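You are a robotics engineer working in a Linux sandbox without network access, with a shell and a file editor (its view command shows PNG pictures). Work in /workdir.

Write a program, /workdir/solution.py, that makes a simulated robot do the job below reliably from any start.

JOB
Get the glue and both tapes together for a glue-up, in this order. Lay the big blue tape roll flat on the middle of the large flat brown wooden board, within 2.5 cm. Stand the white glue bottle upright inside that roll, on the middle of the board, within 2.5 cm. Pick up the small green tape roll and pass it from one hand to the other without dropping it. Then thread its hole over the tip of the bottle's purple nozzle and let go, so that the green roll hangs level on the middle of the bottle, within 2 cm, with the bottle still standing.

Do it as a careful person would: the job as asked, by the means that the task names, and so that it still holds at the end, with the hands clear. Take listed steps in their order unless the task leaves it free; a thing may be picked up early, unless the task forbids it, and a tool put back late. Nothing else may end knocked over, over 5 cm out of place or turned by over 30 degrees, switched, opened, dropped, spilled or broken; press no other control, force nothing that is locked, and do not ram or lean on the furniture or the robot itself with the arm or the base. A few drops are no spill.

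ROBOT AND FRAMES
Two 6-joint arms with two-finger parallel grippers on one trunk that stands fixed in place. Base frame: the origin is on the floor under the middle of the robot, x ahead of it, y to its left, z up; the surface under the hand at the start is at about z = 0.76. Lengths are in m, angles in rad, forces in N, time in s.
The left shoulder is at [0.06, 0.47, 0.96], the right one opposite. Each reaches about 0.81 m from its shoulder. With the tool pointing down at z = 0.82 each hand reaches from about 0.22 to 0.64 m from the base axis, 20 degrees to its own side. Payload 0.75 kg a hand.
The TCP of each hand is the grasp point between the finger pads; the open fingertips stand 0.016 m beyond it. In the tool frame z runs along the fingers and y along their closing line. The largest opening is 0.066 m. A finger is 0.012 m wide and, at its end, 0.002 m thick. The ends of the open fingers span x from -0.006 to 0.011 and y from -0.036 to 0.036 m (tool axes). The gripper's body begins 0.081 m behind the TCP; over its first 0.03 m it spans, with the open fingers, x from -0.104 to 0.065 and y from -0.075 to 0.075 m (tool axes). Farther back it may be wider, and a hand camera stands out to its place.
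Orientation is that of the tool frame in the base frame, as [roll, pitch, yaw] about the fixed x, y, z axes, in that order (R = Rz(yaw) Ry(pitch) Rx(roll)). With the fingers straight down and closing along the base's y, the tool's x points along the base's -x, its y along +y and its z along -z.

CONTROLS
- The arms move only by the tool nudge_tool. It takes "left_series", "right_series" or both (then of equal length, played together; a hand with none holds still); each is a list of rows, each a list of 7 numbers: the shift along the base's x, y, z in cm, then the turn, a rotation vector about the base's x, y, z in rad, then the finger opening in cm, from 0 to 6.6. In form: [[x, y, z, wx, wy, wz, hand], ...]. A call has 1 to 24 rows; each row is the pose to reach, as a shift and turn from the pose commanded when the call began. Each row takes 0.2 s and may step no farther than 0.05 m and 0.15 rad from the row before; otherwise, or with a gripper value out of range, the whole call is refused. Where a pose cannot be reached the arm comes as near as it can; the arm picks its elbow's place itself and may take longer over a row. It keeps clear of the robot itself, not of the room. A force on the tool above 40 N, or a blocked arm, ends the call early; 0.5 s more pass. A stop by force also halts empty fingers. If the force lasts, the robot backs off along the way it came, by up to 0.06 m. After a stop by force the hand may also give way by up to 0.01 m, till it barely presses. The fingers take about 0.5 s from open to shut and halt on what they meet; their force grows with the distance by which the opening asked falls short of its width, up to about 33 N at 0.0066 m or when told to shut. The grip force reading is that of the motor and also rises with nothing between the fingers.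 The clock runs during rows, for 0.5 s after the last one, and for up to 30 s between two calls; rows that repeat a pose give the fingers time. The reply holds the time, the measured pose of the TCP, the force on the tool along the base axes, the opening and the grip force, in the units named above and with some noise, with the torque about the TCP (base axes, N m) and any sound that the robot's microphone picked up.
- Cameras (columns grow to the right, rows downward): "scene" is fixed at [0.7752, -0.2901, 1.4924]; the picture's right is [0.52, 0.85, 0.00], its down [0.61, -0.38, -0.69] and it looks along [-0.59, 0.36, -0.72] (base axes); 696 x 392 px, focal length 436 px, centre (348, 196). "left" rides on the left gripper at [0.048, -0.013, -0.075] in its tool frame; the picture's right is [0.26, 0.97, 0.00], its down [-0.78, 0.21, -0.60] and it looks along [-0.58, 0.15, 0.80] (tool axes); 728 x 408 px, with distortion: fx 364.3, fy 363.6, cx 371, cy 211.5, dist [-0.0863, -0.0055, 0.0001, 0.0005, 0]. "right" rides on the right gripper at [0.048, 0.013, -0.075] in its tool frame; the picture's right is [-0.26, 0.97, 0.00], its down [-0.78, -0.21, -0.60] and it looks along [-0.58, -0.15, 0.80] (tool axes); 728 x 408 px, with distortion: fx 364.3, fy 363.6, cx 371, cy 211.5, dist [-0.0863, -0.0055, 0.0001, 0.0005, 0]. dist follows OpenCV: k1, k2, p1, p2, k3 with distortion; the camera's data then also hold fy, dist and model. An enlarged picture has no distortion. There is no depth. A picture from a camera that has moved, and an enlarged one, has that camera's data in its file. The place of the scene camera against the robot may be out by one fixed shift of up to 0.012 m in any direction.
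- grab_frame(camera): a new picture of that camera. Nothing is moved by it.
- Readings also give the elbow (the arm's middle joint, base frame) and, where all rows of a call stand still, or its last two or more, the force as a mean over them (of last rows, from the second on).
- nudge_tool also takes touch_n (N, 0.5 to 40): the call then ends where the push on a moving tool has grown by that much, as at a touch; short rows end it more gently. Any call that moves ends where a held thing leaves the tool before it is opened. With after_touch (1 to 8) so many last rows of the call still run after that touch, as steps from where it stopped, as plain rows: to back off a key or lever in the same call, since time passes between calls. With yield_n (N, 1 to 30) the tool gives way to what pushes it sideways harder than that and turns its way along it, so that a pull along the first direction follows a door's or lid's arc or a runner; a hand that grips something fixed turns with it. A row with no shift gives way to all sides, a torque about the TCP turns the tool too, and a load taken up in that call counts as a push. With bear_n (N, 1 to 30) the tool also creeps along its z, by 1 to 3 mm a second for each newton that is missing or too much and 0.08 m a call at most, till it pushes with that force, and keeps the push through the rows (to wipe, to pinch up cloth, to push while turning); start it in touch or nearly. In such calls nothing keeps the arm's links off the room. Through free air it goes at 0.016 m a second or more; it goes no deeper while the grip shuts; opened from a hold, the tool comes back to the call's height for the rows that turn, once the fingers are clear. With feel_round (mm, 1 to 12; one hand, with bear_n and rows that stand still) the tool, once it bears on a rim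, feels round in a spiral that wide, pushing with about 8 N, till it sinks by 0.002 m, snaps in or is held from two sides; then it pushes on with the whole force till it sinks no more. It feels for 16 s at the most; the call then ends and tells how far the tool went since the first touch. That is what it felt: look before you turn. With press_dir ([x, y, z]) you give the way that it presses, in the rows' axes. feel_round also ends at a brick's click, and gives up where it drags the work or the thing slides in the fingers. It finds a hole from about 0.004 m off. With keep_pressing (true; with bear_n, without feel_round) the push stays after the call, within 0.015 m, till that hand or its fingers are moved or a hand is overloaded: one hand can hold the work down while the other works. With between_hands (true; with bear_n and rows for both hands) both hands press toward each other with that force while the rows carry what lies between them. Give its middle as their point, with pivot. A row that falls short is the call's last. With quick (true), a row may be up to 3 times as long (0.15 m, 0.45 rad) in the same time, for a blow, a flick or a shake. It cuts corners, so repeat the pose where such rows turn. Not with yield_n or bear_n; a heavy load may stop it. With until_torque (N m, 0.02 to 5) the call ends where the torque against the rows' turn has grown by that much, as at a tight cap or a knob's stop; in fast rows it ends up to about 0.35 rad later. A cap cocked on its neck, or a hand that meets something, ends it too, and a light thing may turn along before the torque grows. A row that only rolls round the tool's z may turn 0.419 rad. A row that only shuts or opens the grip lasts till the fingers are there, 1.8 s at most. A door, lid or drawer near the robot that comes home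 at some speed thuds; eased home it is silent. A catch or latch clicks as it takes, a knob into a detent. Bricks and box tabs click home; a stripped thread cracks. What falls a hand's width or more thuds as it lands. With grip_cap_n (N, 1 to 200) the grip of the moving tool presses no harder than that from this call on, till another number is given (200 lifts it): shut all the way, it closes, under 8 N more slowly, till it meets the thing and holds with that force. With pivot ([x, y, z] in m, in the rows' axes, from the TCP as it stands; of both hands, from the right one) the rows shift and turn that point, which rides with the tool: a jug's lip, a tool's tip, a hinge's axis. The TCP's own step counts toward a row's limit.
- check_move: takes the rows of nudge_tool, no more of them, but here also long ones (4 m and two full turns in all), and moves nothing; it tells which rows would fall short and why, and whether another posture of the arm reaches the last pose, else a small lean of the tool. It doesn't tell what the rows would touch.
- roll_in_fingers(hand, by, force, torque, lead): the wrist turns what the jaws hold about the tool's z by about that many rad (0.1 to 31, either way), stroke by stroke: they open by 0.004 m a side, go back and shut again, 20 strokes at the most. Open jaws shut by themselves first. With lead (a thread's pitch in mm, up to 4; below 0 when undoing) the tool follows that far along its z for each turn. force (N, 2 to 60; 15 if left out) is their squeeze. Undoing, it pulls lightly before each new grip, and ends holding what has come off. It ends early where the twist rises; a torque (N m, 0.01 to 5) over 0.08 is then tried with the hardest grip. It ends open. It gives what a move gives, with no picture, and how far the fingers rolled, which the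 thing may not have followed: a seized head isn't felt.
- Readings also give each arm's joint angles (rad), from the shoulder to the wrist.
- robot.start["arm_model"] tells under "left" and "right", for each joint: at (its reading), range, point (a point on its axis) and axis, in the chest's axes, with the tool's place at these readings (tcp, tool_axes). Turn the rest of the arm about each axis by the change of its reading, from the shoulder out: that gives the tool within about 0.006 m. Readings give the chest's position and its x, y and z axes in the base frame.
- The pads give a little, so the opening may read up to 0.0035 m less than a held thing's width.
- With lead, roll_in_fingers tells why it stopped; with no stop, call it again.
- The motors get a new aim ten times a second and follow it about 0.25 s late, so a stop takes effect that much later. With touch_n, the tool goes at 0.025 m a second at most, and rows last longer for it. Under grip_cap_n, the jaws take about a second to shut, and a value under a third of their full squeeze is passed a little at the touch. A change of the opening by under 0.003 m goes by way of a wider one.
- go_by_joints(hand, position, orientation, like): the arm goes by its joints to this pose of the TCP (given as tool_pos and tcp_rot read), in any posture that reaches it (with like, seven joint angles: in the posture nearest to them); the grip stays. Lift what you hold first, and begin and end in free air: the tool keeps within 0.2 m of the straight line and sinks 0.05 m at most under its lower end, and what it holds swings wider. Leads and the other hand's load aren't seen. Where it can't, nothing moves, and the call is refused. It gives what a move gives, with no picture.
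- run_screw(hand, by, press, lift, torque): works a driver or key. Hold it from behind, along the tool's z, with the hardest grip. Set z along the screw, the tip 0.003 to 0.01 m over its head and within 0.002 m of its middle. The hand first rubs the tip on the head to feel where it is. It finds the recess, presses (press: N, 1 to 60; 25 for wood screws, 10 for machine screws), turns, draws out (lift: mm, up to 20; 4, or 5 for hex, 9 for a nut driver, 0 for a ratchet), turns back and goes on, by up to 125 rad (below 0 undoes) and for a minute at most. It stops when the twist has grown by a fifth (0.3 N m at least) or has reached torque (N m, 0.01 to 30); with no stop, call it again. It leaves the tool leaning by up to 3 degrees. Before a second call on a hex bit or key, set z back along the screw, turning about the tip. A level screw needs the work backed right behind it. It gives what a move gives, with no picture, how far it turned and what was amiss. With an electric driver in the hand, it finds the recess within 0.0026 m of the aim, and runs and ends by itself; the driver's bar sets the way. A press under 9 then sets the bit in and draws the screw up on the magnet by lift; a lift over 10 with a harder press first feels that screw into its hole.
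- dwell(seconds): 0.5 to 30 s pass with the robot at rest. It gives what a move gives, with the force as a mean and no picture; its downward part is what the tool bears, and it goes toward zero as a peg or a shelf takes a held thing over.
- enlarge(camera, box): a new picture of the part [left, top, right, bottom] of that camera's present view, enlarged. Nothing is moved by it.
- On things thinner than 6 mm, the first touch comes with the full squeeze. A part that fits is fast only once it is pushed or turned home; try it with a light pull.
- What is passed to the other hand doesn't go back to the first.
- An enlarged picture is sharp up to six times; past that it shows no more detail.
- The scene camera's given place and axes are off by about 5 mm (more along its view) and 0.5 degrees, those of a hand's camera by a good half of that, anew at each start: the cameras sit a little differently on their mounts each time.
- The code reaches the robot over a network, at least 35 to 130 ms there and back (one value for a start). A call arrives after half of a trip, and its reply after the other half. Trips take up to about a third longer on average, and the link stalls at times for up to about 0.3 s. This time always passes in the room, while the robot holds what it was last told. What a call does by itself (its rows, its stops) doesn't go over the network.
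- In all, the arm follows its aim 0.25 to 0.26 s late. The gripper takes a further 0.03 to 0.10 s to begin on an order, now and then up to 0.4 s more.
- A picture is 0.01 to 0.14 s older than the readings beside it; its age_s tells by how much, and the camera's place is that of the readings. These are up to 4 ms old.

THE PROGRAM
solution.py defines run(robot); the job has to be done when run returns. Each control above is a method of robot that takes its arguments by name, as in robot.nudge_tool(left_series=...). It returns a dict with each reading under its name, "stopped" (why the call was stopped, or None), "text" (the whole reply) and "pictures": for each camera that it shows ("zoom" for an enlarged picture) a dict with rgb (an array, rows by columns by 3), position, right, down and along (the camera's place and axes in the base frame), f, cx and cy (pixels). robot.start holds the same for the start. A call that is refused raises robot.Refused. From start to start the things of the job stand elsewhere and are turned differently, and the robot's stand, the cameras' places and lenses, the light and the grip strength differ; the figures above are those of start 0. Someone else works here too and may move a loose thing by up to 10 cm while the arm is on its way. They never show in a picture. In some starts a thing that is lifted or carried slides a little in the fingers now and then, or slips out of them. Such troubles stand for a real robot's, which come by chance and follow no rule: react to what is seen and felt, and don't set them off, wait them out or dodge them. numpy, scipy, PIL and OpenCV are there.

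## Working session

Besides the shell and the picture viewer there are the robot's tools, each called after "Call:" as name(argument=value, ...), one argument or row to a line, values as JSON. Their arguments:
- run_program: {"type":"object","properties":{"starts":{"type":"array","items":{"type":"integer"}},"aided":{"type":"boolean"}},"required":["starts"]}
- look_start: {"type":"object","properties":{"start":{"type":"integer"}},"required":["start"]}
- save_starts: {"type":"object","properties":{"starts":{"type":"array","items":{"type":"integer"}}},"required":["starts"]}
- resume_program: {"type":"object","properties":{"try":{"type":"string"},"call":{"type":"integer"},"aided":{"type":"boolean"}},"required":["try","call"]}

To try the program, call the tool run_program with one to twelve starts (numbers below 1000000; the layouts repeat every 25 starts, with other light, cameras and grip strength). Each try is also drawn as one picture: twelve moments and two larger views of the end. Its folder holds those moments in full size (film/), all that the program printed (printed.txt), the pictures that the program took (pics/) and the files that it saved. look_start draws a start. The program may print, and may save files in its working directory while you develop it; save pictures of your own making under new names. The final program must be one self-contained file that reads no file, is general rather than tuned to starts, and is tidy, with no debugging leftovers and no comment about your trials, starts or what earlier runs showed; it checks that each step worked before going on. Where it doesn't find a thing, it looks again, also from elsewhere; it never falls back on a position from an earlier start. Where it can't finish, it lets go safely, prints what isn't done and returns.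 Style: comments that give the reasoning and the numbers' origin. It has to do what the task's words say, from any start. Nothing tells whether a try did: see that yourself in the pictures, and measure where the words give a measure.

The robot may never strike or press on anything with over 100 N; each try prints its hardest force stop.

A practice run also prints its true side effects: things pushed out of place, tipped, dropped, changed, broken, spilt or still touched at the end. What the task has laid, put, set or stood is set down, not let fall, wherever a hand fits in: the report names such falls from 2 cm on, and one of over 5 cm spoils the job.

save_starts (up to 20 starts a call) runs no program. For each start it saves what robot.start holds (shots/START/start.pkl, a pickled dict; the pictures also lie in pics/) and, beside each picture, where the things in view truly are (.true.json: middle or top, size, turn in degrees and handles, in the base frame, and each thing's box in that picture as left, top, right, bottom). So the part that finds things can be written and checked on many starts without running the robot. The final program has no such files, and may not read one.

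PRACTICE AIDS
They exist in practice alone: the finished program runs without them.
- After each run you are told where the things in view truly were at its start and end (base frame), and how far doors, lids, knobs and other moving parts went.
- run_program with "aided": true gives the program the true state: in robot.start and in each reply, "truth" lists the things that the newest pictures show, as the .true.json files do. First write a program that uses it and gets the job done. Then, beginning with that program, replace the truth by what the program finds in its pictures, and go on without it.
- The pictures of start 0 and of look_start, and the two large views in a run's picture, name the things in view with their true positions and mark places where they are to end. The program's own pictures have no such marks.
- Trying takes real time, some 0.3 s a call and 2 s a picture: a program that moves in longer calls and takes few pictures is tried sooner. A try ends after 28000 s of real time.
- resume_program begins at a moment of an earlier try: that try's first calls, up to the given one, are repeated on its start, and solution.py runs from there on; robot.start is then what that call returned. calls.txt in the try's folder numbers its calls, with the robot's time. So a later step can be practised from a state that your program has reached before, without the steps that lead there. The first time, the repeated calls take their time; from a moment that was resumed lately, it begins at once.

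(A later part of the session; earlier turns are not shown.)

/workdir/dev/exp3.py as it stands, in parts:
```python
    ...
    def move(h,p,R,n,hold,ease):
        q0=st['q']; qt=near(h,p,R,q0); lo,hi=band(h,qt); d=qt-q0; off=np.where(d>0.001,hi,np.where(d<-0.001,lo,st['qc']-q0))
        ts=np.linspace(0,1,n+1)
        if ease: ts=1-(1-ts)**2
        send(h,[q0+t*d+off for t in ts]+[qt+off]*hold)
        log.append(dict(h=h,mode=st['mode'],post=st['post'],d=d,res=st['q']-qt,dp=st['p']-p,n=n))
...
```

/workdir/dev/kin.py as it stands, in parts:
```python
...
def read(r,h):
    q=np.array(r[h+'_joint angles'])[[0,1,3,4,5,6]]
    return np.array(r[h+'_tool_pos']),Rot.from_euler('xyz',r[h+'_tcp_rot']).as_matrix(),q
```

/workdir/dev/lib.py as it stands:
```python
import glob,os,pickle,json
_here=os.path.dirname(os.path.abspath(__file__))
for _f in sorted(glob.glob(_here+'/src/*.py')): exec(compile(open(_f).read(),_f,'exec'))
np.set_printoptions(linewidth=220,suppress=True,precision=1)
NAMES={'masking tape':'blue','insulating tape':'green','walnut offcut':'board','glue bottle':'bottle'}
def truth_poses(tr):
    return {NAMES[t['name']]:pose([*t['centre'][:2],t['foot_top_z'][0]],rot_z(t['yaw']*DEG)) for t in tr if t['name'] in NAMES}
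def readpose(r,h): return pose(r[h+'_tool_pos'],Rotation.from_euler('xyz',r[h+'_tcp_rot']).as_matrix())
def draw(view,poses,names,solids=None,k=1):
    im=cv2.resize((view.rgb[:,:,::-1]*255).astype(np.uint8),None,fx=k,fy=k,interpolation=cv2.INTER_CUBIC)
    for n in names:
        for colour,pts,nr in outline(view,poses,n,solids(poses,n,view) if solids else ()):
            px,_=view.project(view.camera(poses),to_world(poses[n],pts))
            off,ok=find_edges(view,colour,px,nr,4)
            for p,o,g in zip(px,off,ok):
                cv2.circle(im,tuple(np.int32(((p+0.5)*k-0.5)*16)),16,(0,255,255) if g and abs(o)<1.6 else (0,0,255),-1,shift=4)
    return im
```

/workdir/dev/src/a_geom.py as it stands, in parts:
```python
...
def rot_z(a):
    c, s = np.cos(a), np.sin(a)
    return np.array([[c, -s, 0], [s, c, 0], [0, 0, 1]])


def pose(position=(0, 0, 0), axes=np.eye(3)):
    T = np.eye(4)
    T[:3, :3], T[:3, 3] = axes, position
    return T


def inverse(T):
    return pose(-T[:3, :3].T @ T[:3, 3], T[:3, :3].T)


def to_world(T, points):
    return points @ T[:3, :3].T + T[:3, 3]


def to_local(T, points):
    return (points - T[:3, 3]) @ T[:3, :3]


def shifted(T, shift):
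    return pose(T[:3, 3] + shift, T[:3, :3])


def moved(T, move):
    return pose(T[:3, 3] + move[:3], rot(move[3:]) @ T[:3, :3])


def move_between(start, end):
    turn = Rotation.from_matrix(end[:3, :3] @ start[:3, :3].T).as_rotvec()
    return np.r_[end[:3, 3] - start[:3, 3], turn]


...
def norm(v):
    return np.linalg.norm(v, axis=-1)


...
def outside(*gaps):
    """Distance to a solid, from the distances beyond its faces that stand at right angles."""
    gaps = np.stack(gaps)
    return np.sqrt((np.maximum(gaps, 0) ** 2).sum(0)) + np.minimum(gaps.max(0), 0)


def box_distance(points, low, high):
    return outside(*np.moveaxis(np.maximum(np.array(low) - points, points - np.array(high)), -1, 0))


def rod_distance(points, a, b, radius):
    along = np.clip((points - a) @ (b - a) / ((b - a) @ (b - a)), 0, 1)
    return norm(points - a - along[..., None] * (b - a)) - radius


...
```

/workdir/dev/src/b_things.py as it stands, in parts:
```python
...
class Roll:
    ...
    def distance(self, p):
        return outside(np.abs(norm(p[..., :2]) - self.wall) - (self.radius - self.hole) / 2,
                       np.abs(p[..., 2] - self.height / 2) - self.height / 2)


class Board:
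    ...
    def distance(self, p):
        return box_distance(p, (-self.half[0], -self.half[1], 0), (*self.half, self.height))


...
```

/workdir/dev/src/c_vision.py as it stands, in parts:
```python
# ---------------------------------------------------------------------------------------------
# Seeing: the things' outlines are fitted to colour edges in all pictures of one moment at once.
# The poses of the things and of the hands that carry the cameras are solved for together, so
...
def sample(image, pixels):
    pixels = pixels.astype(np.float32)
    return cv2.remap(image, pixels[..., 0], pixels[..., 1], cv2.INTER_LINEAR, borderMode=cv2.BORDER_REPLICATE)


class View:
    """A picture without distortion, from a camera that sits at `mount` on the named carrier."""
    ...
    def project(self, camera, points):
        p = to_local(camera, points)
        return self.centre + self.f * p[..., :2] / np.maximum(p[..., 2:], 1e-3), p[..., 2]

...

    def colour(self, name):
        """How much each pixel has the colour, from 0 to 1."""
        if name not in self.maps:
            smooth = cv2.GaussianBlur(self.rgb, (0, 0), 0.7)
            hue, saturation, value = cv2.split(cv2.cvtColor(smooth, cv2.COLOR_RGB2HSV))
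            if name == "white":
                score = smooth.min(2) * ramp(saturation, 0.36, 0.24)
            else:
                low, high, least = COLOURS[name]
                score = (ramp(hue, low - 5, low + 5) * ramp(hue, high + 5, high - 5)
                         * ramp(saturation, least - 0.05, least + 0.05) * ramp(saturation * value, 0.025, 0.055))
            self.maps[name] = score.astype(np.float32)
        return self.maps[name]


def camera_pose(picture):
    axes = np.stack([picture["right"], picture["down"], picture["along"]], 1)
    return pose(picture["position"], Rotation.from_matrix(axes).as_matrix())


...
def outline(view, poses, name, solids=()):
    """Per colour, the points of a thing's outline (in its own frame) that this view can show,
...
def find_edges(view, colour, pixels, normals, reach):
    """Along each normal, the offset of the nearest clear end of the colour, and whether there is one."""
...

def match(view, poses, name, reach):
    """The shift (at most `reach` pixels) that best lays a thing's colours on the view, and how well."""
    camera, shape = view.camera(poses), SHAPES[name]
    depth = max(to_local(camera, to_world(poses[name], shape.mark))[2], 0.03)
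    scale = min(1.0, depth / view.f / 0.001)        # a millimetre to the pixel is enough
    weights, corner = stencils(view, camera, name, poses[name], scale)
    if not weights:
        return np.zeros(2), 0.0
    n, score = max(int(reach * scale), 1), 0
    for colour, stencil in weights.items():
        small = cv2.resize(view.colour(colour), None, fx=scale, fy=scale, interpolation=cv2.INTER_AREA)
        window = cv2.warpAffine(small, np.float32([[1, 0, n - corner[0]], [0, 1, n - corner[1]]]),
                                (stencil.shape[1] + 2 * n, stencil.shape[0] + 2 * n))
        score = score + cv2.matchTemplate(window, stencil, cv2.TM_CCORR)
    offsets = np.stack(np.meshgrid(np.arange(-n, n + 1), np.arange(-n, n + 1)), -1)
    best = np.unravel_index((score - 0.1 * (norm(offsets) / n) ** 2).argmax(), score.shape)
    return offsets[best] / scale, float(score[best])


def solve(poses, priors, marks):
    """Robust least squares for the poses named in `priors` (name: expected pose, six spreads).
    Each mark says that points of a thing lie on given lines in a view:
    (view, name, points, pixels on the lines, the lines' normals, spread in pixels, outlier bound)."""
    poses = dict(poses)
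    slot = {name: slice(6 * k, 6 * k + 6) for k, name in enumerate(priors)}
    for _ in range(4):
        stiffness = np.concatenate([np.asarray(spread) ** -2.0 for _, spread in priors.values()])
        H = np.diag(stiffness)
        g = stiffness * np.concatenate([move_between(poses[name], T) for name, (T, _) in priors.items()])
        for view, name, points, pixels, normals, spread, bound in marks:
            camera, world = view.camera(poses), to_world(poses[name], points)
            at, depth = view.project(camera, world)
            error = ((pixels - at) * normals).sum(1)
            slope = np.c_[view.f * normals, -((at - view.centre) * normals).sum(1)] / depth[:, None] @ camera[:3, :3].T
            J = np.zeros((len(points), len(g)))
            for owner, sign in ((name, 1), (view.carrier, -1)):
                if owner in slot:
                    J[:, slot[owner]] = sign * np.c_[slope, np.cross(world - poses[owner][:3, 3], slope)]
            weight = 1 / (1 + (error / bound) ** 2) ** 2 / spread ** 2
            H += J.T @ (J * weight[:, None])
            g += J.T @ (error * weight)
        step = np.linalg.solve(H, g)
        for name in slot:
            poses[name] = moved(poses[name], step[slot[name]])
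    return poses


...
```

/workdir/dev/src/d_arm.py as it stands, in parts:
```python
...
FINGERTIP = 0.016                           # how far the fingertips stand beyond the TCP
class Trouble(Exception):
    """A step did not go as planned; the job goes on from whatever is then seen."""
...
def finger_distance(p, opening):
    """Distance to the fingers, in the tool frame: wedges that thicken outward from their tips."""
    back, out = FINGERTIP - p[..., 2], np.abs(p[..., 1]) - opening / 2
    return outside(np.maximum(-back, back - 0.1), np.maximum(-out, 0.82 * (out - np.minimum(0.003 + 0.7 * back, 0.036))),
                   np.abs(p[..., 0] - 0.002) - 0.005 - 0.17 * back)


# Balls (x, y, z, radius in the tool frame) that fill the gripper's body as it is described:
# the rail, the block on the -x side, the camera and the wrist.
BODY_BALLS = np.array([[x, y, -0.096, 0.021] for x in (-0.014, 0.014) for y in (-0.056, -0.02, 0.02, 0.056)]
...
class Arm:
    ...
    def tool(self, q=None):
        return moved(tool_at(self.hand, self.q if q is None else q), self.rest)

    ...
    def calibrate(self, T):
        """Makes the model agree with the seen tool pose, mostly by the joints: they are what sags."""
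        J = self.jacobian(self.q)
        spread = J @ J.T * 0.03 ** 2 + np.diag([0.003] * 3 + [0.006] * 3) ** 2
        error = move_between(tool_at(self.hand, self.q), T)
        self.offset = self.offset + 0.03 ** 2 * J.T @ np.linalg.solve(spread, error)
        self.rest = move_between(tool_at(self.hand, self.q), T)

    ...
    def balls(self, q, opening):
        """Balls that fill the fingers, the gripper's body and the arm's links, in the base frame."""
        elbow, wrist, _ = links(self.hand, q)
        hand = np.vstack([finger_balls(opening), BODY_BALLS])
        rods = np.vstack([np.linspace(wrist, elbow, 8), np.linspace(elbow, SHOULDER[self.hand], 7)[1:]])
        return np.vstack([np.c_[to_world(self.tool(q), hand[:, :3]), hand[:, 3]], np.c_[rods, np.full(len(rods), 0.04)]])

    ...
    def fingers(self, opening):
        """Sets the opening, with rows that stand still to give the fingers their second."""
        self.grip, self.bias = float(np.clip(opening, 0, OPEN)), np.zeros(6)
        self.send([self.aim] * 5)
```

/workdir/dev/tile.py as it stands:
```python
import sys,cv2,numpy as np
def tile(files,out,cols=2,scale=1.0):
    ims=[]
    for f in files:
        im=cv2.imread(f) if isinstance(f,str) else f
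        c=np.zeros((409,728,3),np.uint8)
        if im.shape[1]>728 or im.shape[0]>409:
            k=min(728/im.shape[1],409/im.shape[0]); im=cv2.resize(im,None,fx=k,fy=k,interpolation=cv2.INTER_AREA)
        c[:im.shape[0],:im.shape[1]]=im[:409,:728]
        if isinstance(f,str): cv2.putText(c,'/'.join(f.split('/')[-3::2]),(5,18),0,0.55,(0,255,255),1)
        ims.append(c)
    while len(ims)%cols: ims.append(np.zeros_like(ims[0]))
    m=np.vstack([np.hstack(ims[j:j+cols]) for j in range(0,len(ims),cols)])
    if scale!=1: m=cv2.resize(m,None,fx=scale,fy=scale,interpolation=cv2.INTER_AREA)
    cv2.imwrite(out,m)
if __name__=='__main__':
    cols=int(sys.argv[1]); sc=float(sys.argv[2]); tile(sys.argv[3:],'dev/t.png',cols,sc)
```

View /workdir/dev/t.png

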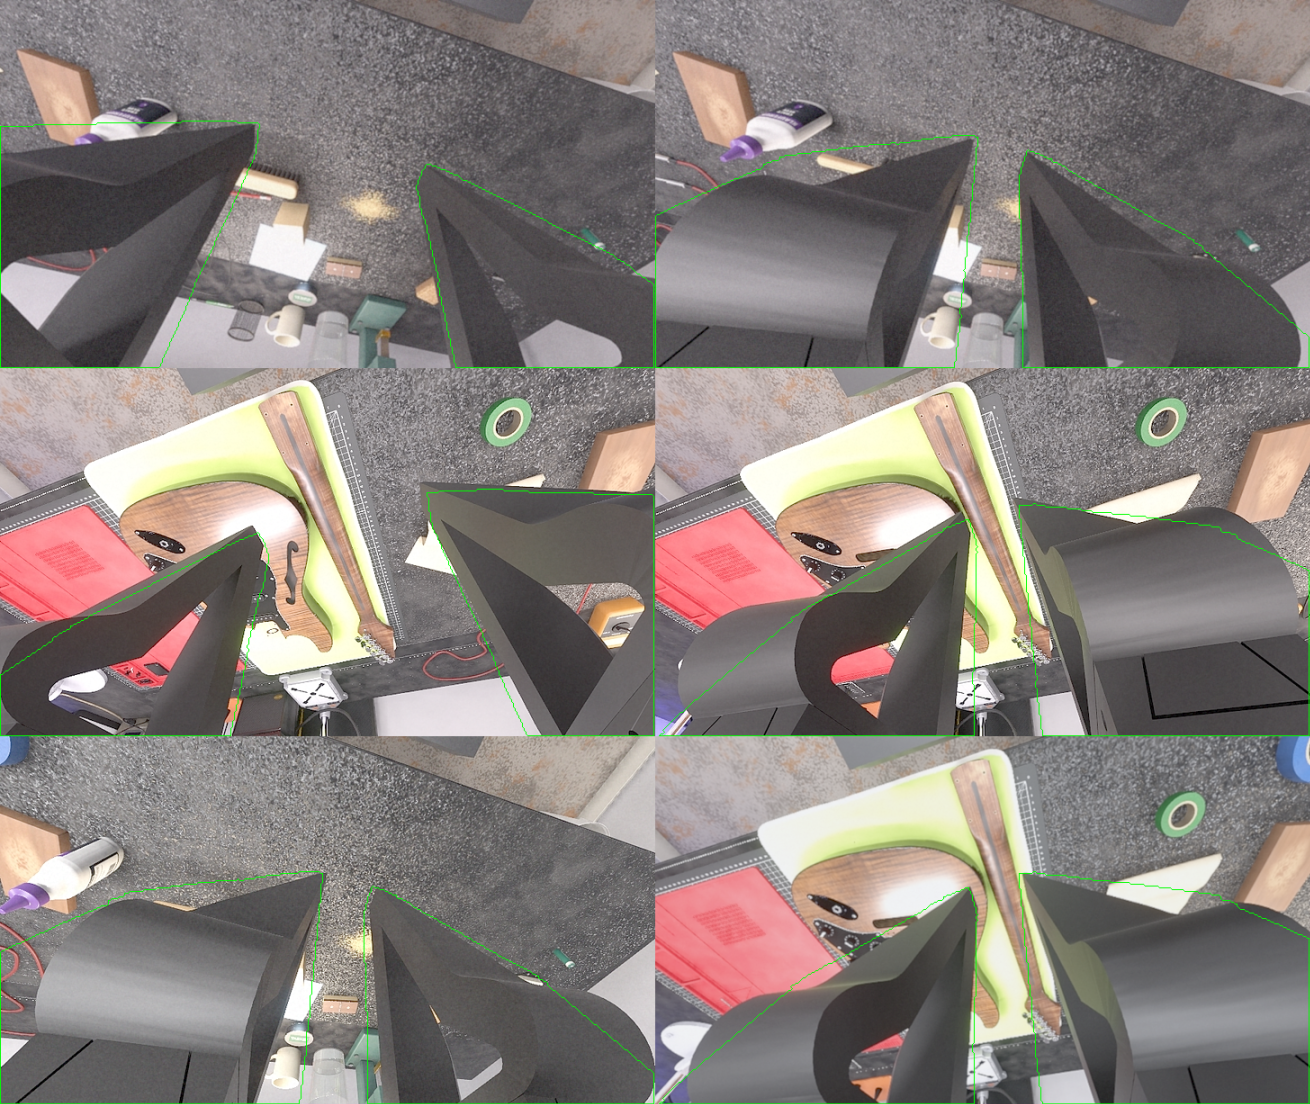

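```bash
cd /workdir && python3 - <<'E'
p='/workdir/dev/src/c_vision.py'; s=open(p).read()
i=s.index('def solve(poses, priors, marks):')
s=s[:i]+'''BODIES = ("scene", *HANDS, *SHAPES)
SLOT = {name: slice(6 * k, 6 * k + 6) for k, name in enumerate(BODIES)}


def slopes(view, poses, name, points, normals):
    """Where points of a thing show, and how they go along the normals as the bodies move."""
    camera, world = view.camera(poses), to_world(poses[name], points)
    at, depth = view.project(camera, world)
    slope = np.c_[view.f * normals, -((at - view.centre) * normals).sum(1)] / depth[:, None] @ camera[:3, :3].T
    J = np.zeros((len(points), 6 * len(BODIES)))
    for owner, sign in ((name, 1), (view.carrier, -1)):
        J[:, SLOT[owner]] = sign * np.c_[slope, np.cross(world - poses[owner][:3, 3], slope)]
    return at, J


def solve(poses, expected, covariance, marks):
    """Robust least squares for all poses and their covariance, from what was expected and from
    marks. Each mark says that points of a thing lie on given lines in a view:
    (view, name, points, pixels on the lines, the lines' normals, spread in pixels, outlier bound)."""
    stiffness = np.linalg.inv(covariance)
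    for _ in range(3):
        H = stiffness.copy()
        g = stiffness @ np.concatenate([move_between(poses[name], expected[name]) if name in poses else np.zeros(6)
                                        for name in BODIES])
        for view, name, points, pixels, normals, spread, bound in marks:
            at, J = slopes(view, poses, name, points, normals)
            error = ((pixels - at) * normals).sum(1)
            weight = 1 / (1 + (error / bound) ** 2) ** 2 / spread ** 2
            H += J.T @ (J * weight[:, None])
            g += J.T @ (error * weight)
        step = np.linalg.solve(H, g)
        poses = {name: moved(T, step[SLOT[name]]) for name, T in poses.items()}
    return poses, np.linalg.inv(H)


def fit(expected, covariance, views, names, solids):
    """Fits the poses to the views: first each thing's colours as a whole, where it is least in
    doubt first, then its edges. Gives the poses, their covariance and, for each (view, thing),
    how many outline points found their edge and how many could have."""
    poses, spread, marks = expected, covariance, []

    def pieces(view, name):
        return outline(view, poses, name, solids(poses, view, name))

    def doubt(pair):
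        _, J = slopes(pair[0], poses, pair[1], np.array([SHAPES[pair[1]].mark] * 2), np.eye(2))
        return np.sqrt(np.diag(J @ spread @ J.T).max())

    waiting = [(view, name) for view in views for name in names if pieces(view, name)]
    pairs = list(waiting)
    while waiting:
        view, name = pair = min(waiting, key=doubt)
        waiting.remove(pair)
        if doubt(pair) > 3:
            shift, score = match(view, poses, name, min(3 * doubt(pair) + 6, 250))
            if score > 0.4:
                point = SHAPES[name].mark
                pixel, depth = view.project(view.camera(poses), to_world(poses[name], point))
                marks.append((view, name, np.array([point] * 2), np.array([pixel + shift] * 2), np.eye(2),
                              2 + 0.002 * view.f / depth, 1e4))
                poses, spread = solve(poses, expected, covariance, marks)
    for reach in (20, 14, 9, 6, 4, 4):
        marks, counts = [], []
        for view, name in pairs:
            for colour, points, normals in pieces(view, name):
                pixels, depth = view.project(view.camera(poses), to_world(poses[name], points))
                # No edge is sought beyond 8 mm, where the roll's other rim or a neighbour begins.
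                span = int(np.clip(0.008 * view.f / depth.mean(), 3, reach))
                offset, found = find_edges(view, colour, pixels, normals, span)
                # Neighbouring points err alike, so each counts as 1.5 px or 0.6 mm of shape error off.
                blur = np.hypot(1.0, 0.0004 * view.f / depth.mean())
                marks.append((view, name, points[found], (pixels + offset[:, None] * normals)[found], normals[found],
                              1.5 * blur * (2 if colour == "white" else 1), max(0.4 * span, 1.2 * blur)))
                counts.append(len(points))
        poses, spread = solve(poses, expected, covariance, marks)
    support = {pair: np.zeros(2) for pair in pairs}
    for (view, name, points, pixels, normals, _, bound), count in zip(marks, counts):
        at, _ = view.project(view.camera(poses), to_world(poses[name], points))
        support[view, name] += (np.abs(((pixels - at) * normals).sum(1)) < bound).sum(), count
    return poses, spread, support
'''
open(p,'w').write(s)
E
cat > dev/src/e_world.py <<'E'


# ---------------------------------------------------------------------------------------------
# What is known of the world: one pose each for the scene camera, the hands and the things,
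# with a common covariance that moves widen and pictures narrow.
# ---------------------------------------------------------------------------------------------

# The robot's own stand as the scene camera shows it, with some room to spare.
PLATE_LOW, PLATE_HIGH = (-0.26, -0.62, 0.76), (0.16, 0.62, 0.845)
MAST = np.array([[-0.21, 0.0, 0.84], [-0.21, 0.0, 1.6]])

# Straight edges of the open fingers as the left camera sees them (tool frame, mm; mirrored for
# the right), each with the finger on its right, and how much each counts.
FINGER_EDGES = np.array([[[12.8, -58.6, -19.5], [7.6, -36.3, 17.4]], [[6.7, -33.8, 18.4], [-1.1, -33.7, 18.4]],
                         [[-0.6, -32.7, 9.0], [-6.1, -32.8, -47.6]], [[-12.8, 33.7, -35.2], [-2.0, 33.1, 10.0]],
                         [[-0.7, 34.6, 18.7], [6.0, 34.5, 18.6]], [[8.3, 37.4, 17.3], [6.2, 65.9, -8.2]]]) / 1000
FINGER_WEIGHTS = (1, 0.5, 1, 1, 0.5, 1)


def stand_distance(p):
    return np.minimum(box_distance(p, PLATE_LOW, PLATE_HIGH), rod_distance(p, *MAST, 0.035))


def ball_distance(p, balls):
    return (norm(p[:, None] - balls[:, :3]) - balls[:, 3]).min(1)


def spreads(across=0.0, height=0.0, tilt=0.0, turn=0.0):
    """Standard deviations of a pose: in m across and in height, in degrees of tilt and of turn."""
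    return np.array([across, across, height, tilt * DEG, tilt * DEG, turn * DEG])


def mount_shift(hand, view):
    """How far a hand camera sits off its given place, from where the dark open fingers show."""
    mirror = np.array([1, -SIDE[hand], 1])
    shift = np.zeros(3)
    for half, step, blur in ((10, 1, 2.5), (1.25, 0.25, 1.2)):
        shade = np.log(cv2.GaussianBlur(view.rgb.mean(2), (0, 0), blur) + 0.08)
        slope = np.dstack(np.gradient(shade)[::-1]).astype(np.float32)
        shifts = shift + np.array(list(itertools.product(np.arange(-half, half + step / 2, step), repeat=3))) / 1000
        score = 0
        for edge, weight in zip(FINGER_EDGES * mirror, FINGER_WEIGHTS):
            pixels, _ = view.project(view.mount, np.linspace(*edge, 20) - shifts[:, None])
            dx, dy = (pixels[:, -1] - pixels[:, 0]).mean(0) * mirror[1]
            score = score + weight * np.tanh(sample(slope, pixels) @ [dy, -dx] / np.hypot(dx, dy) * 6 * blur).mean(1)
        shift = shifts[score.argmax()]
    return shift


class World:
    def __init__(self, robot):
        self.robot = robot
        self.arms = {hand: Arm(robot, hand) for hand in HANDS}
        self.lenses = robot.start["pictures"]
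        self.poses = {"scene": camera_pose(self.lenses["scene"])}
        self.mounts = {"scene": np.eye(4)}
        self.covariance = np.eye(6 * len(BODIES))
        self.held = {}                      # thing: the hand that carries it
        self.synced = {}                    # hand: its joint readings when its pose was last carried forward
        # The spreads are the stated errors of the scene camera and of the arms' readings.
        self.put("scene", self.poses["scene"], spreads(0.009, 0.009, 0.5, 0.5))
        for hand, arm in self.arms.items():
            self.mounts[hand] = inverse(arm.read_pose) @ camera_pose(self.lenses[hand])
            self.synced[hand] = arm.read
            self.put(hand, arm.tool(), spreads(0.012, 0.012, 3, 3))

    def things(self):
        return [name for name in SHAPES if name in self.poses]

    def put(self, name, T, spread):
        """Sets a body's pose anew, apart from all that was known of it."""
        self.poses[name] = T
        self.covariance[SLOT[name]] = self.covariance[:, SLOT[name]] = 0
        self.covariance[SLOT[name], SLOT[name]] = np.diag(spread ** 2)

    def loosen(self, name, spread, about=None):
        """Allows for an unseen move of a body, with all that it carries, about a point."""
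        about = self.poses[name][:3, 3] if about is None else about
        G = np.zeros((len(self.covariance), 6))
        for body in [name] + [thing for thing, hand in self.held.items() if hand == name]:
            G[SLOT[body]] = np.eye(6)
            G[SLOT[body]][:3, 3:] = np.cross(self.poses[body][:3, 3] - about, np.eye(3))
        self.covariance = self.covariance + G * spread ** 2 @ G.T

    def sync(self):
        """Carries the hands, and what they hold, forward to the newest readings."""
        for hand, arm in self.arms.items():
            step = arm.tool() @ inverse(self.poses[hand])
            for body in [hand] + [thing for thing in self.held if self.held[thing] == hand]:
                self.poses[body] = step @ self.poses[body]
            share = min(norm(arm.read - self.synced[hand]) / 1.5, 1.0)
            self.loosen(hand, share * spreads(0.010, 0.010, 2.5, 2.5))
            self.synced[hand] = arm.read

    def calibrate_mounts(self):
        for hand, arm in self.arms.items():
            if arm.width < OPEN - 0.001:
                arm.fingers(OPEN)
            self.mounts[hand] = shifted(self.mounts[hand], mount_shift(hand, self.photograph(hand)))

    def photograph(self, camera, points=None):
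        """An enlarged picture of the part of a camera's view that holds the points (or of all of
        it); None if they are out of its sight. Enlarged pictures are sharp and free of distortion."""
        lens = self.lenses[camera]
        size = np.array(lens["rgb"].shape[1::-1], float)
        low, high = np.zeros(2), size
        if points is not None:
            p = to_local(self.poses[camera] @ self.mounts[camera], points)
            if p[:, 2].max() < 0.02:
                return None
            plane = np.clip(p[:, :2] / np.maximum(p[:, 2:], 0.02), -1.2, 1.2)
            pixels = [lens["cx"], lens["cy"]] + lens["f"] * plane * (1 + lens.get("dist", [0])[0] * norm(plane)[:, None] ** 2)
            low, high = np.maximum(pixels.min(0), low), np.minimum(pixels.max(0), high)
            if (high - low).min() < 12:
                return None
            half = size / 2 * max(((high - low) / size).max(), 1 / 6)       # sharp up to six times
            middle = np.clip((low + high) / 2, half, size - half)
            low, high = middle - half, middle + half
        reply = self.robot.enlarge(camera=camera, box=np.r_[low, high].round().astype(int).tolist())
        return View(reply["pictures"]["zoom"], camera, self.mounts[camera])

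    def views_of(self, names):
        points = []
        for name in names:
            shape = SHAPES[name]
            r = shape.radius + 0.012
            points.append(to_world(self.poses[name], np.array(list(itertools.product((-r, r), (-r, r), (-0.01, shape.height + 0.01))))))
        views = [self.photograph(camera, np.vstack(points)) for camera in ("scene", *HANDS)]
        return [view for view in views if view]

    def solids(self, poses, view, name):
        """Distance functions of whatever may stand between a camera and a thing."""
        solids = [stand_distance]
        solids += [lambda p, other=other: SHAPES[other].distance(to_local(poses[other], p))
                   for other in SHAPES if other in poses and other != name]
        for hand, arm in self.arms.items():
            solids.append(lambda p, arm=arm: finger_distance(to_local(poses[arm.hand], p), arm.width) - 0.001)
            if hand != view.carrier:
                solids.append(lambda p, balls=arm.balls(arm.q, arm.width)[10:]: ball_distance(p, balls))
        sight = np.linspace(to_world(poses[name], UP * SHAPES[name].height / 2), view.camera(poses)[:3, 3], 30)
        size = np.hypot(SHAPES[name].radius, SHAPES[name].height / 2)
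        return [solid for solid in solids if (solid(sight) - np.linspace(size, 0, 30)).min() < 0.02]

    def accept(self, poses, covariance):
        self.poses, self.covariance = dict(poses), (covariance + covariance.T) / 2
        for hand, arm in self.arms.items():
            arm.calibrate(self.poses[hand])

    def look(self, *names):
        """Measures all that the three cameras show around the named things. One that is not
        where it was is sought; Trouble if it is one of the named and is not found."""
        self.sync()
        self.loosen("scene", spreads(0.0002, 0.0002, 0.01, 0.01))
        for hand in HANDS:
            self.loosen(hand, spreads(0.0005, 0.0005, 0.2, 0.2))
        for name in self.things():
            if name in self.held:           # it may have slid or turned between the fingers
                self.loosen(name, spreads(0.002, 0.002, 3, 3), self.poses[self.held[name]][:3, 3])
            else:
                self.loosen(name, spreads(0.001, 0.0001, 0.05, 1))
        views = self.views_of(names)
        poses, covariance, support = fit(self.poses, self.covariance, views, self.things(), self.solids)
        lost = [name for name in self.things() if missing(support, name, name in names)]
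        if lost:
            for name in lost:
                if not self.search(name) and name in names:
                    raise Trouble(f"the {LABELS[name]} is not where it was")
            poses, covariance, support = fit(self.poses, self.covariance, self.views_of(names), self.things(), self.solids)
        self.accept(poses, covariance)
        return support

    def search(self, name, views=None):
        """Seeks a thing in the whole of all views: places with its colour are ranked by how its
        outline fits there, and the best are tried on enlarged pictures. True if it is found."""
        self.sync()
        before = dict(self.poses), self.covariance.copy()
        if name in self.held:
            guesses = [(self.poses[name], spreads(0.012, 0.012, 15, 15))]
        else:
            views = views or [self.photograph(camera) for camera in ("scene", *HANDS)]
            guesses = [(T, spreads(0.015, 0.0005, 0.2, 20)) for T in self.candidates(name, views)]
        for T, spread in guesses:
            self.put(name, T, spread)
            poses, covariance, support = fit(self.poses, self.covariance, self.views_of([name]), [name], self.solids)
            found, possible = total(support, name)
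            if found > max(0.6 * possible, 20):
                self.accept(poses, covariance)
                return True
            self.poses, self.covariance = dict(before[0]), before[1].copy()
        return False

    def candidates(self, name, views):
        shape, ranked = SHAPES[name], []
        for view in views:
            camera = view.camera(self.poses)
            eye = camera[:3, 3]

            def on_bench(pixels):
                rays = np.c_[(pixels - view.centre) / view.f, np.ones(len(pixels))] @ camera[:3, :3].T
                return eye + rays * (BENCH_Z + shape.mark[2] - eye[2]) / np.minimum(rays[:, 2:], -1e-6) - shape.mark

            spots = on_bench(np.argwhere(view.colour(shape.colour) > 0.5)[:, ::-1])
            spots = spots[np.minimum(*(norm(spots - SHOULDER[hand]) for hand in HANDS)) < 1.0]
            cells, counts = np.unique((spots[:, :2] / 0.04).round(), axis=0, return_counts=True)
            for cell, count in zip(cells * 0.04, counts):
                pixel, depth = view.project(camera, np.r_[cell, BENCH_Z] + shape.mark)
                # The board fills whole cells; a roll or a cap has 1 square cm of colour in one at least.
                if count * (depth / view.f) ** 2 < (6e-4 if name == "board" else 1e-4):
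                    continue
                for turn in shape.headings[::2]:
                    T = pose(np.r_[cell, BENCH_Z], rot_z(turn))
                    shift, score = match(view, {**self.poses, name: T}, name, 0.035 * view.f / depth, 0.003)
                    ranked.append((score, pose(on_bench(pixel + shift[None])[0], T[:3, :3])))
        best = []
        for score, T in sorted(ranked, key=lambda entry: -entry[0]):
            if score > 0.3 and all(norm(T[:3, 3] - other[:3, 3]) > 0.05 for other in best):
                best.append(T)
        return best[:3]


def total(support, name):
    return sum((counts for (_, thing), counts in support.items() if thing == name), np.zeros(2))


def missing(support, name, needed):
    """Whether views that should show a thing do not. One that is needed must also be in some view."""
    found, possible = total(support, name)
    if needed:
        return found < max(0.45 * possible, 8)
    return possible > 40 and found < 0.2 * possible
E
python3 - <<'E'
p='/workdir/dev/src/c_vision.py'; s=open(p).read()
s=s.replace('''def match(view, poses, name, reach):
    """The shift (at most `reach` pixels) that best lays a thing's colours on the view, and how well."""''','''def match(view, poses, name, reach, grain=0.0015):
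    """The shift (at most `reach` pixels, in steps of `grain` m) that best lays a thing's colours
    on the view, and how well."""''')
s=s.replace('''    scale = min(1.0, depth / view.f / 0.001)        # a millimetre to the pixel is enough
''','''    scale = min(1.0, 2 ** np.round(np.log2(depth / view.f / grain)))
''')
s=s.replace('''        small = cv2.resize(view.colour(colour), None, fx=scale, fy=scale, interpolation=cv2.INTER_AREA)
        window = cv2.warpAffine(small, np.float32''','''        window = cv2.warpAffine(view.colour(colour, scale), np.float32''')
s=s.replace('''    def colour(self, name):
        """How much each pixel has the colour, from 0 to 1."""
        if name not in self.maps:
''','''    def colour(self, name, scale=1.0):
        """How much each pixel of the scaled picture has the colour, from 0 to 1."""
        if (name, scale) not in self.maps and scale < 1:
            self.maps[name, scale] = cv2.resize(self.colour(name), None, fx=scale, fy=scale, interpolation=cv2.INTER_AREA)
        if (name, scale) not in self.maps:
''')
s=s.replace('''            self.maps[name] = score.astype(np.float32)
        return self.maps[name]''','''            self.maps[name, scale] = score.astype(np.float32)
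        return self.maps[name, scale]''')
open(p,'w').write(s)
p='/workdir/dev/src/b_things.py'; s=open(p).read()
s+='''LABELS = {"blue": "blue roll", "green": "green roll", "board": "board", "bottle": "glue bottle"}
'''
open(p,'w').write(s)
E
cat > dev/fake.py <<'E'
"offline robot: enlarge = crop of the saved start picture"
from lib import *
class Fake:
    class Refused(Exception): pass
    def __init__(s,i):
        s.start=pickle.load(open(f'/workdir/shots/{i}/start.pkl','rb')); s.n=0
        tr=[]
        for c in ('scene','left','right'): tr+=json.load(open(f'/workdir/shots/{i}/pics/000_{c}.true.json'))['things']
        s.truth=truth_poses(tr)
    def enlarge(s,camera,box):
        s.n+=1; p=s.start['pictures'][camera]; H,W=p['rgb'].shape[:2]
        K=np.array([[p['f'],0,p['cx']-.5],[0,p.get('fy',p['f']),p['cy']-.5],[0,0,1]]); D=np.array(p.get('dist',[0]*5),float)
        c=cv2.undistortPoints(np.array([[box[0],box[1]],[box[2],box[3]]],float)[:,None]-.5,K,D)[:,0]
        f=min(min(W/(c[1,0]-c[0,0]),H/(c[1,1]-c[0,1])),p['f']*1.6); m=c.mean(0); cx,cy=W/2-m[0]*f,H/2-m[1]*f
        mx,my=cv2.initUndistortRectifyMap(K,D,None,np.array([[f,0,cx-.5],[0,f,cy-.5],[0,0,1]]),(W,H),cv2.CV_32FC1)
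        return {'pictures':{'zoom':dict(p,rgb=cv2.remap(p['rgb'],mx,my,cv2.INTER_CUBIC),f=f,cx=cx,cy=cy)}}
E
cat > dev/t2.py <<'E'
import sys; sys.path.insert(0,'dev')
from fake import *
import time
for i in range(int(sys.argv[1]),int(sys.argv[2])):
    r=Fake(i); t=time.time(); w=World(r); w.calibrate_mounts()
    views=[w.photograph(c) for c in ('scene',*HANDS)]; out=[]
    for n in ('blue','bottle','green','board'):
        n0=r.n; ok=w.search(n,views); out.append('%s:%s/%d'%(n,ok,r.n-n0))
    e={n:move_between(r.truth[n],w.poses[n]) for n in w.things() if n in r.truth}
    print(i,'%.0fs'%(time.time()-t),*out,*[(1000*v[:2]).round().astype(int) for v in e.values()],*['%.0f'%((e[n][5]/DEG+90)%180-90) for n in ('board','bottle') if n in e],flush=True)
E
(python3 dev/t2.py 0 20 > /tmp/a.txt 2>&1 &); python3 dev/t2.py 20 40 > /tmp/b.txt 2>&1; sleep 15; cat /tmp/a.txt /tmp/b.txt
```

```text
0 2s blue:True/2 bottle:True/3 green:True/2 board:True/3 [-6  8] [-5 10] [-8  8] [-8  8] -0 1
1 3s blue:False/3 bottle:True/3 green:False/4 board:True/3 [-4 -2] [-2 -4] 0 2
2 2s blue:True/2 bottle:True/2 green:True/2 board:True/3 [-7  5] [-9  9] [-8  5] [-6  3] 1 -1
3 2s blue:True/3 bottle:True/3 green:True/2 board:True/3 [ 2 -1] [3 3] [0 0] [ 1 -2] 0 -0
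4 2s blue:True/1 bottle:True/3 green:False/3 board:True/3 [ 5 -5] [ 2 -5] [ 2 -6] 0 -0
5 2s blue:True/2 bottle:False/2 green:True/2 board:True/3 [6 3] [6 4] [3 3] -0
6 2s blue:True/3 bottle:False/3 green:False/5 board:True/3 [ 5 -6] [ 4 -6] -1
7 3s blue:True/1 bottle:False/4 green:True/1 board:True/1 [-2 -3] [-1 -4] [-3 -3] 1
8 3s blue:True/2 bottle:False/3 green:True/2 board:False/6 [-2 -3] [-3 -1]
9 2s blue:False/3 bottle:True/3 green:True/2 board:True/3 [-3 11] [-3  6] [-1  5] 0 -1
10 2s blue:False/3 bottle:True/3 green:True/2 board:True/3 [ 5 12] [4 9] [ 2 10] 0 0
11 2s blue:False/3 bottle:False/3 green:True/3 board:True/3 [ 1 13] [-1 14] 0
12 2s blue:False/3 bottle:True/3 green:True/2 board:True/3 [ 0 -2] [-2 -3] [-1 -3] -0 1
13 2s blue:True/3 bottle:True/3 green:False/3 board:True/3 [-2 -3] [-2 -5] [-1 -6] -1 -0
14 4s blue:True/2 bottle:False/3 green:True/2 board:False/8 [-3 -1] [-3  2]
15 2s blue:True/3 bottle:True/3 green:True/2 board:False/7 [-7  8] [-6 10] [-6  6] 1
16 2s blue:True/3 bottle:False/6 green:True/3 board:True/3 [-1 -6] [-1 -3] [-3 -6] 1
17 2s blue:False/3 bottle:True/3 green:True/2 board:True/3 [-3  4] [-5  1] [-5  0] -0 1
18 2s blue:True/2 bottle:False/6 green:True/2 board:True/3 [-3 -3] [-2  0] [-4 -2] -0
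19 2s blue:True/3 bottle:True/3 green:True/3 board:False/8 [ 6 -5] [ 8 -1] [ 4 -7] 1
20 2s blue:False/3 bottle:True/3 green:False/7 board:False/8 [ 3 -1] 1
21 3s blue:True/3 bottle:False/9 green:True/3 board:True/3 [-1 -1] [-3  2] [-3 -2] -0
22 2s blue:True/3 bottle:True/3 green:True/3 board:True/3 [-3 -2] [-4  1] [-5 -1] [-2 -4] -0 -1
23 2s blue:False/3 bottle:False/3 green:True/2 board:True/3 [ 3 -2] [ 2 -2] -0
24 2s blue:True/2 bottle:True/3 green:True/2 board:True/3 [0 0] [-2  2] [-3 -2] [-1 -3] 0 -1
25 2s blue:True/2 bottle:True/3 green:True/2 board:True/3 [-1  3] [0 5] [-2  3] [-3  2] -0 -0
26 2s blue:False/3 bottle:False/6 green:True/2 board:True/3 [-3 -4] [-3 -7] -1
27 4s blue:True/2 bottle:True/2 green:True/2 board:True/3 [ 3 -7] [ 2 -4] [ 1 -9] [ 4 -9] 1 1
28 2s blue:True/3 bottle:True/3 green:True/2 board:True/3 [ 1 -3] [0 1] [-2 -3] [ 0 -5] 0 -0
29 2s blue:False/3 bottle:True/3 green:True/3 board:True/3 [5 1] [3 0] [ 3 -1] 0 -1
30 6s blue:True/3 bottle:False/3 green:False/3 board:False/5 [1 7]
31 3s blue:True/3 bottle:True/3 green:False/5 board:True/3 [ 1 -4] [-1 -6] [ 1 -6] -1 0
32 4s blue:True/1 bottle:False/2 green:True/1 board:True/1 [13  2] [14  5] [12  2] -0
33 2s blue:False/3 bottle:True/3 green:True/2 board:True/3 [1 1] [ 0 -2] [ 1 -1] -0 0
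34 2s blue:False/2 bottle:True/3 green:True/2 board:True/3 [4 7] [2 6] [2 4] 1 -1
35 3s blue:True/3 bottle:False/6 green:True/3 board:True/3 [ 2 -5] [ 2 -1] [-1 -4] 0
36 2s blue:False/3 bottle:False/3 green:True/3 board:True/3 [ 1 -3] [ 1 -7] -0
37 2s blue:False/3 bottle:True/3 green:True/2 board:True/3 [-1  4] [-4  2] [-3  0] 0 1
38 2s blue:True/2 bottle:True/3 green:True/3 board:True/3 [-4 -2] [-3  1] [-6  1] [-8 -3] 1 1
39 5s blue:True/2 bottle:False/3 green:True/2 board:False/7 [ 3 13] [ 1 14]
```

```bash
cd /workdir && cat > dev/t3.py <<'E'
import sys; sys.path.insert(0,'dev')
from fake import *
import lib
from tile import tile
ims=[]; f0=lib.fit
def spy(e,c,views,names,solids):
    out=f0(e,c,views,names,solids)
    if names==[want]:
        print(i,want,[(v.carrier,x.astype(int).tolist()) for (v,n),x in out[2].items()],1000*move_between(r.truth[want],out[0][want])[:2])
        if not done:
            for v in views: ims.append(draw(v,out[0],names,lambda p,n,v:solids(p,v,n)))
            while len(ims)%3: ims.append(ims[0]*0)
            done.append(1)
    return out
lib.fit=spy
for a in sys.argv[1:]:
    i,want=a.split(':'); i=int(i); done=[]
    r=Fake(i); w=World(r); w.calibrate_mounts()
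    views=[w.photograph(c) for c in ('scene',*HANDS)]
    for n in ('blue','bottle','green','board'):
        w.search(n,views)
        if n==want: break
tile(ims,'dev/t.png',3,0.6)
E
python3 dev/t3.py 1:blue 4:green 5:bottle 8:board 9:blue 30:bottle
```

```text
1 blue [('scene', [181, 190]), ('left', [119, 253]), ('right', [43, 135])] [ 2.4 -1.7]
4 green [('scene', [95, 97]), ('left', [9, 238]), ('right', [179, 197])] [ 3.4 -1.4]
5 bottle [('scene', [92, 93]), ('right', [3, 115])] [ 7.1 -0.5]
8 board [('scene', [110, 130]), ('left', [66, 140]), ('right', [56, 140])] [-3.1 -4. ]
8 board [('scene', [40, 140]), ('right', [2, 41])] [-198.9 -701.3]
8 board [] [  424.8 -1134.2]
9 blue [('scene', [101, 128]), ('left', [0, 101]), ('right', [77, 158])] [7.7 5.3]
30 bottle [('scene', [55, 55]), ('left', [0, 75]), ('right', [0, 68])] [-1.7  5. ]
```

View /workdir/dev/t.png

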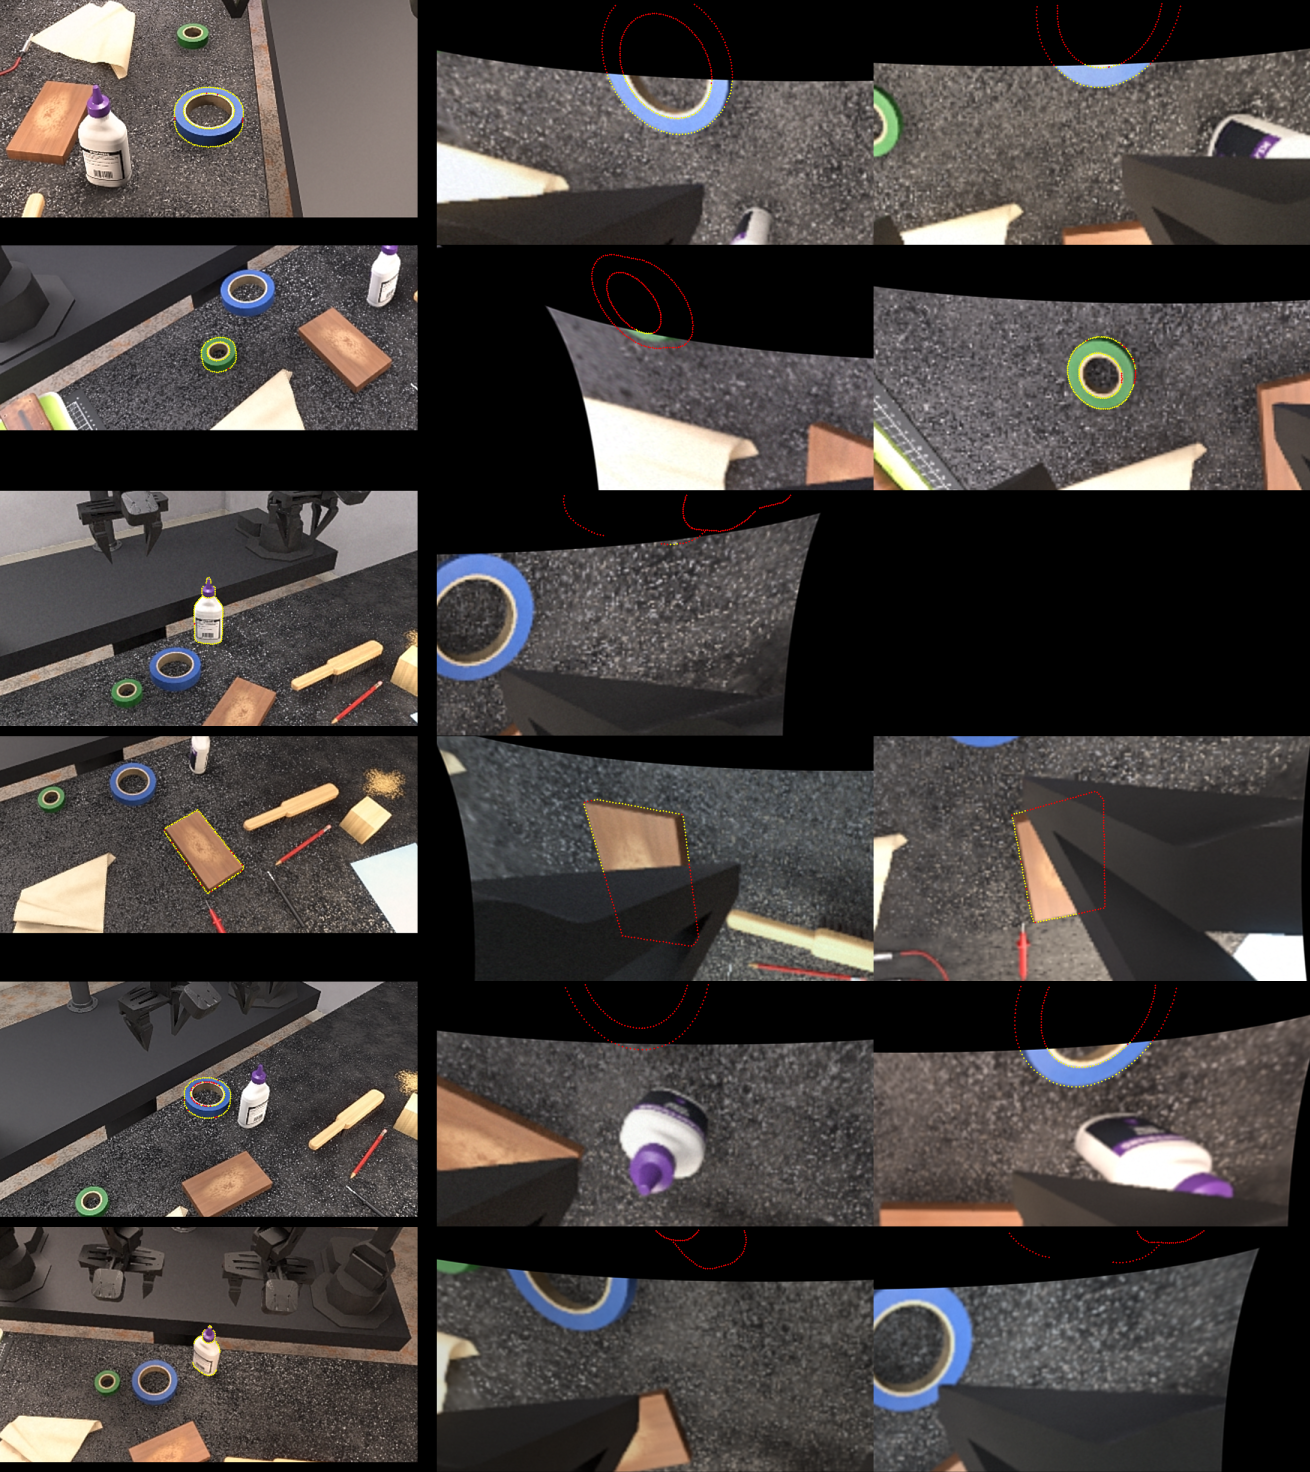

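```bash
cd /workdir && python3 - <<'E'
p='/workdir/dev/src/d_arm.py'; s=open(p).read()
a=s.index('    back, out = FINGERTIP'); b=s.index('# Balls (x, y, z')
s=s[:a]+'''    back, out = FINGERTIP - p[..., 2], np.abs(p[..., 1]) - opening / 2
    grown = np.clip(back, 0, 0.1)
    return outside(np.maximum(-back, back - 0.1), np.maximum(-out, 0.82 * (out - np.minimum(0.003 + 0.7 * grown, 0.036))),
                   np.abs(p[..., 0] - 0.002) - 0.005 - 0.17 * grown)


'''+s[b:]
open(p,'w').write(s)
p='/workdir/dev/fake.py'; s=open(p).read()
s=s.replace("m=c.mean(0);","m=c.mean(0); lim=np.maximum(np.array([W,H])/2*(1/p['f']-1/f),0); m=np.clip(m,-lim,lim);")
open(p,'w').write(s)
p='/workdir/dev/src/e_world.py'; s=open(p).read()
s=s.replace('''            found, possible = total(support, name)
            if found > max(0.6 * possible, 20):''','''            if any(found > max(0.65 * possible, 25) for found, possible in support.values()):''')
open(p,'w').write(s)
E
(python3 dev/t2.py 0 20 > /tmp/a.txt 2>&1 &); python3 dev/t2.py 20 40 > /tmp/b.txt 2>&1; sleep 5; cat /tmp/a.txt /tmp/b.txt | sed 's/[a-z]*:True.[0-9] //g'
```

```text
0 2s [-8  9] [-6 11] [-9  9] [-9  8] -0 1
1 2s [ 3 -3] [ 2 -1] [ 1 -4] [ 3 -5] -1 0
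2 2s [-7  5] [-10   9] [-9  5] [-6  4] 1 -1
3 2s [ 3 -1] [4 3] [0 0] [ 2 -2] 0 0
4 2s [ 5 -5] [ 4 -3] [ 1 -6] [ 1 -7] 0 -0
5 2s [5 3] [5 4] [3 3] [6 1] 0 -1
6 2s [ 6 -5] [ 5 -3] [ 4 -5] [ 5 -6] -0 -1
7 3s [-1 -4] [ 1 -4] [-2 -4] [-2 -5] 1 -4
8 3s [-2 -1] [-3  2] [-4 -4] [-1 -3] -0 3
9 2s [1 8] [-2 12] [-2  8] [0 7] 0 -1
10 2s [ 5 13] [ 5 14] [ 5 11] [ 2 13] -0 -2
11 1s [4 9] [ 4 11] [2 9] [2 8] 0 -1
12 2s [ 1 -4] [ 2 -3] [-1 -3] [ 1 -4] 1 -0
13 2s [-1 -3] [-1  0] [-2 -4] [ 1 -5] -1 -1
14 3s [-4 -1] [-5  1] [-6 -3] [-4 -3] 0 1
15 2s [-6  7] [-6  9] [-7  7] [-6  6] -0 0
16 2s [ 0 -6] [ 0 -3] [-2 -5] [-2 -7] 1 -0
17 2s blue:False/3 [-4  4] [-6  1] [-5  0] -0 1
18 2s [0 0] [-2  2] [-2 -1] [-1 -2] -1 -2
19 2s [ 7 -4] [10 -1] [ 4 -2] [ 5 -6] 0 1
20 2s [ 0 -3] [-1  2] [-2 -2] [ 1 -5] -1 0
21 2s [ 1 -1] [-1  1] [-1 -3] [ 1 -4] 0 -0
22 1s [-2 -1] [-3  1] [-4 -1] [-3 -4] -0 -0
23 1s [ 5 -3] [ 6 -1] [ 5 -2] [ 5 -4] -0 2
24 2s [ 0 -2] [-2  0] [-2 -4] [ 0 -5] 0 -3
25 2s [-1  4] [-2  2] [-1  4] [-1  4] -0 1
26 2s [ 2 -9] [ 2 -7] [ -1 -10] [  1 -11] -0 -1
27 4s [ 5 -7] [ 3 -5] [ 2 -9] [ 5 -9] 1 -1
28 2s [ 1 -3] [0 1] [-2 -3] [ 1 -5] 0 -0
29 2s [ 3 -1] [3 1] [2 0] [ 1 -2] 0 -1
30 6s [3 7] [3 8] [0 7] [3 5] 0 -0
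31 2s [ 1 -3] [ 0 -1] [-1 -5] [ 0 -5] -1 -0
32 4s bottle:False/2 [13  2] [14  6] [12  2] 0
33 2s [-1  1] [-1  4] [-2 -1] [0 0] -0 -0
34 2s [4 4] [6 7] [4 5] [4 4] 1 -0
35 2s [ 3 -4] [ 2 -1] [ 1 -4] [ 3 -6] 0 -0
36 2s [ 7 -7] [ 6 -4] [ 5 -9] [ 6 -9] -0 -2
37 2s [-2  1] [-1  3] [-4  2] [-4  1] 0 1
38 2s [-6  1] [-5  3] [-8  3] [-10   1] 1 1
39 5s [ 1 10] [ 0 11] [1 7] [4 7] 0 1
```

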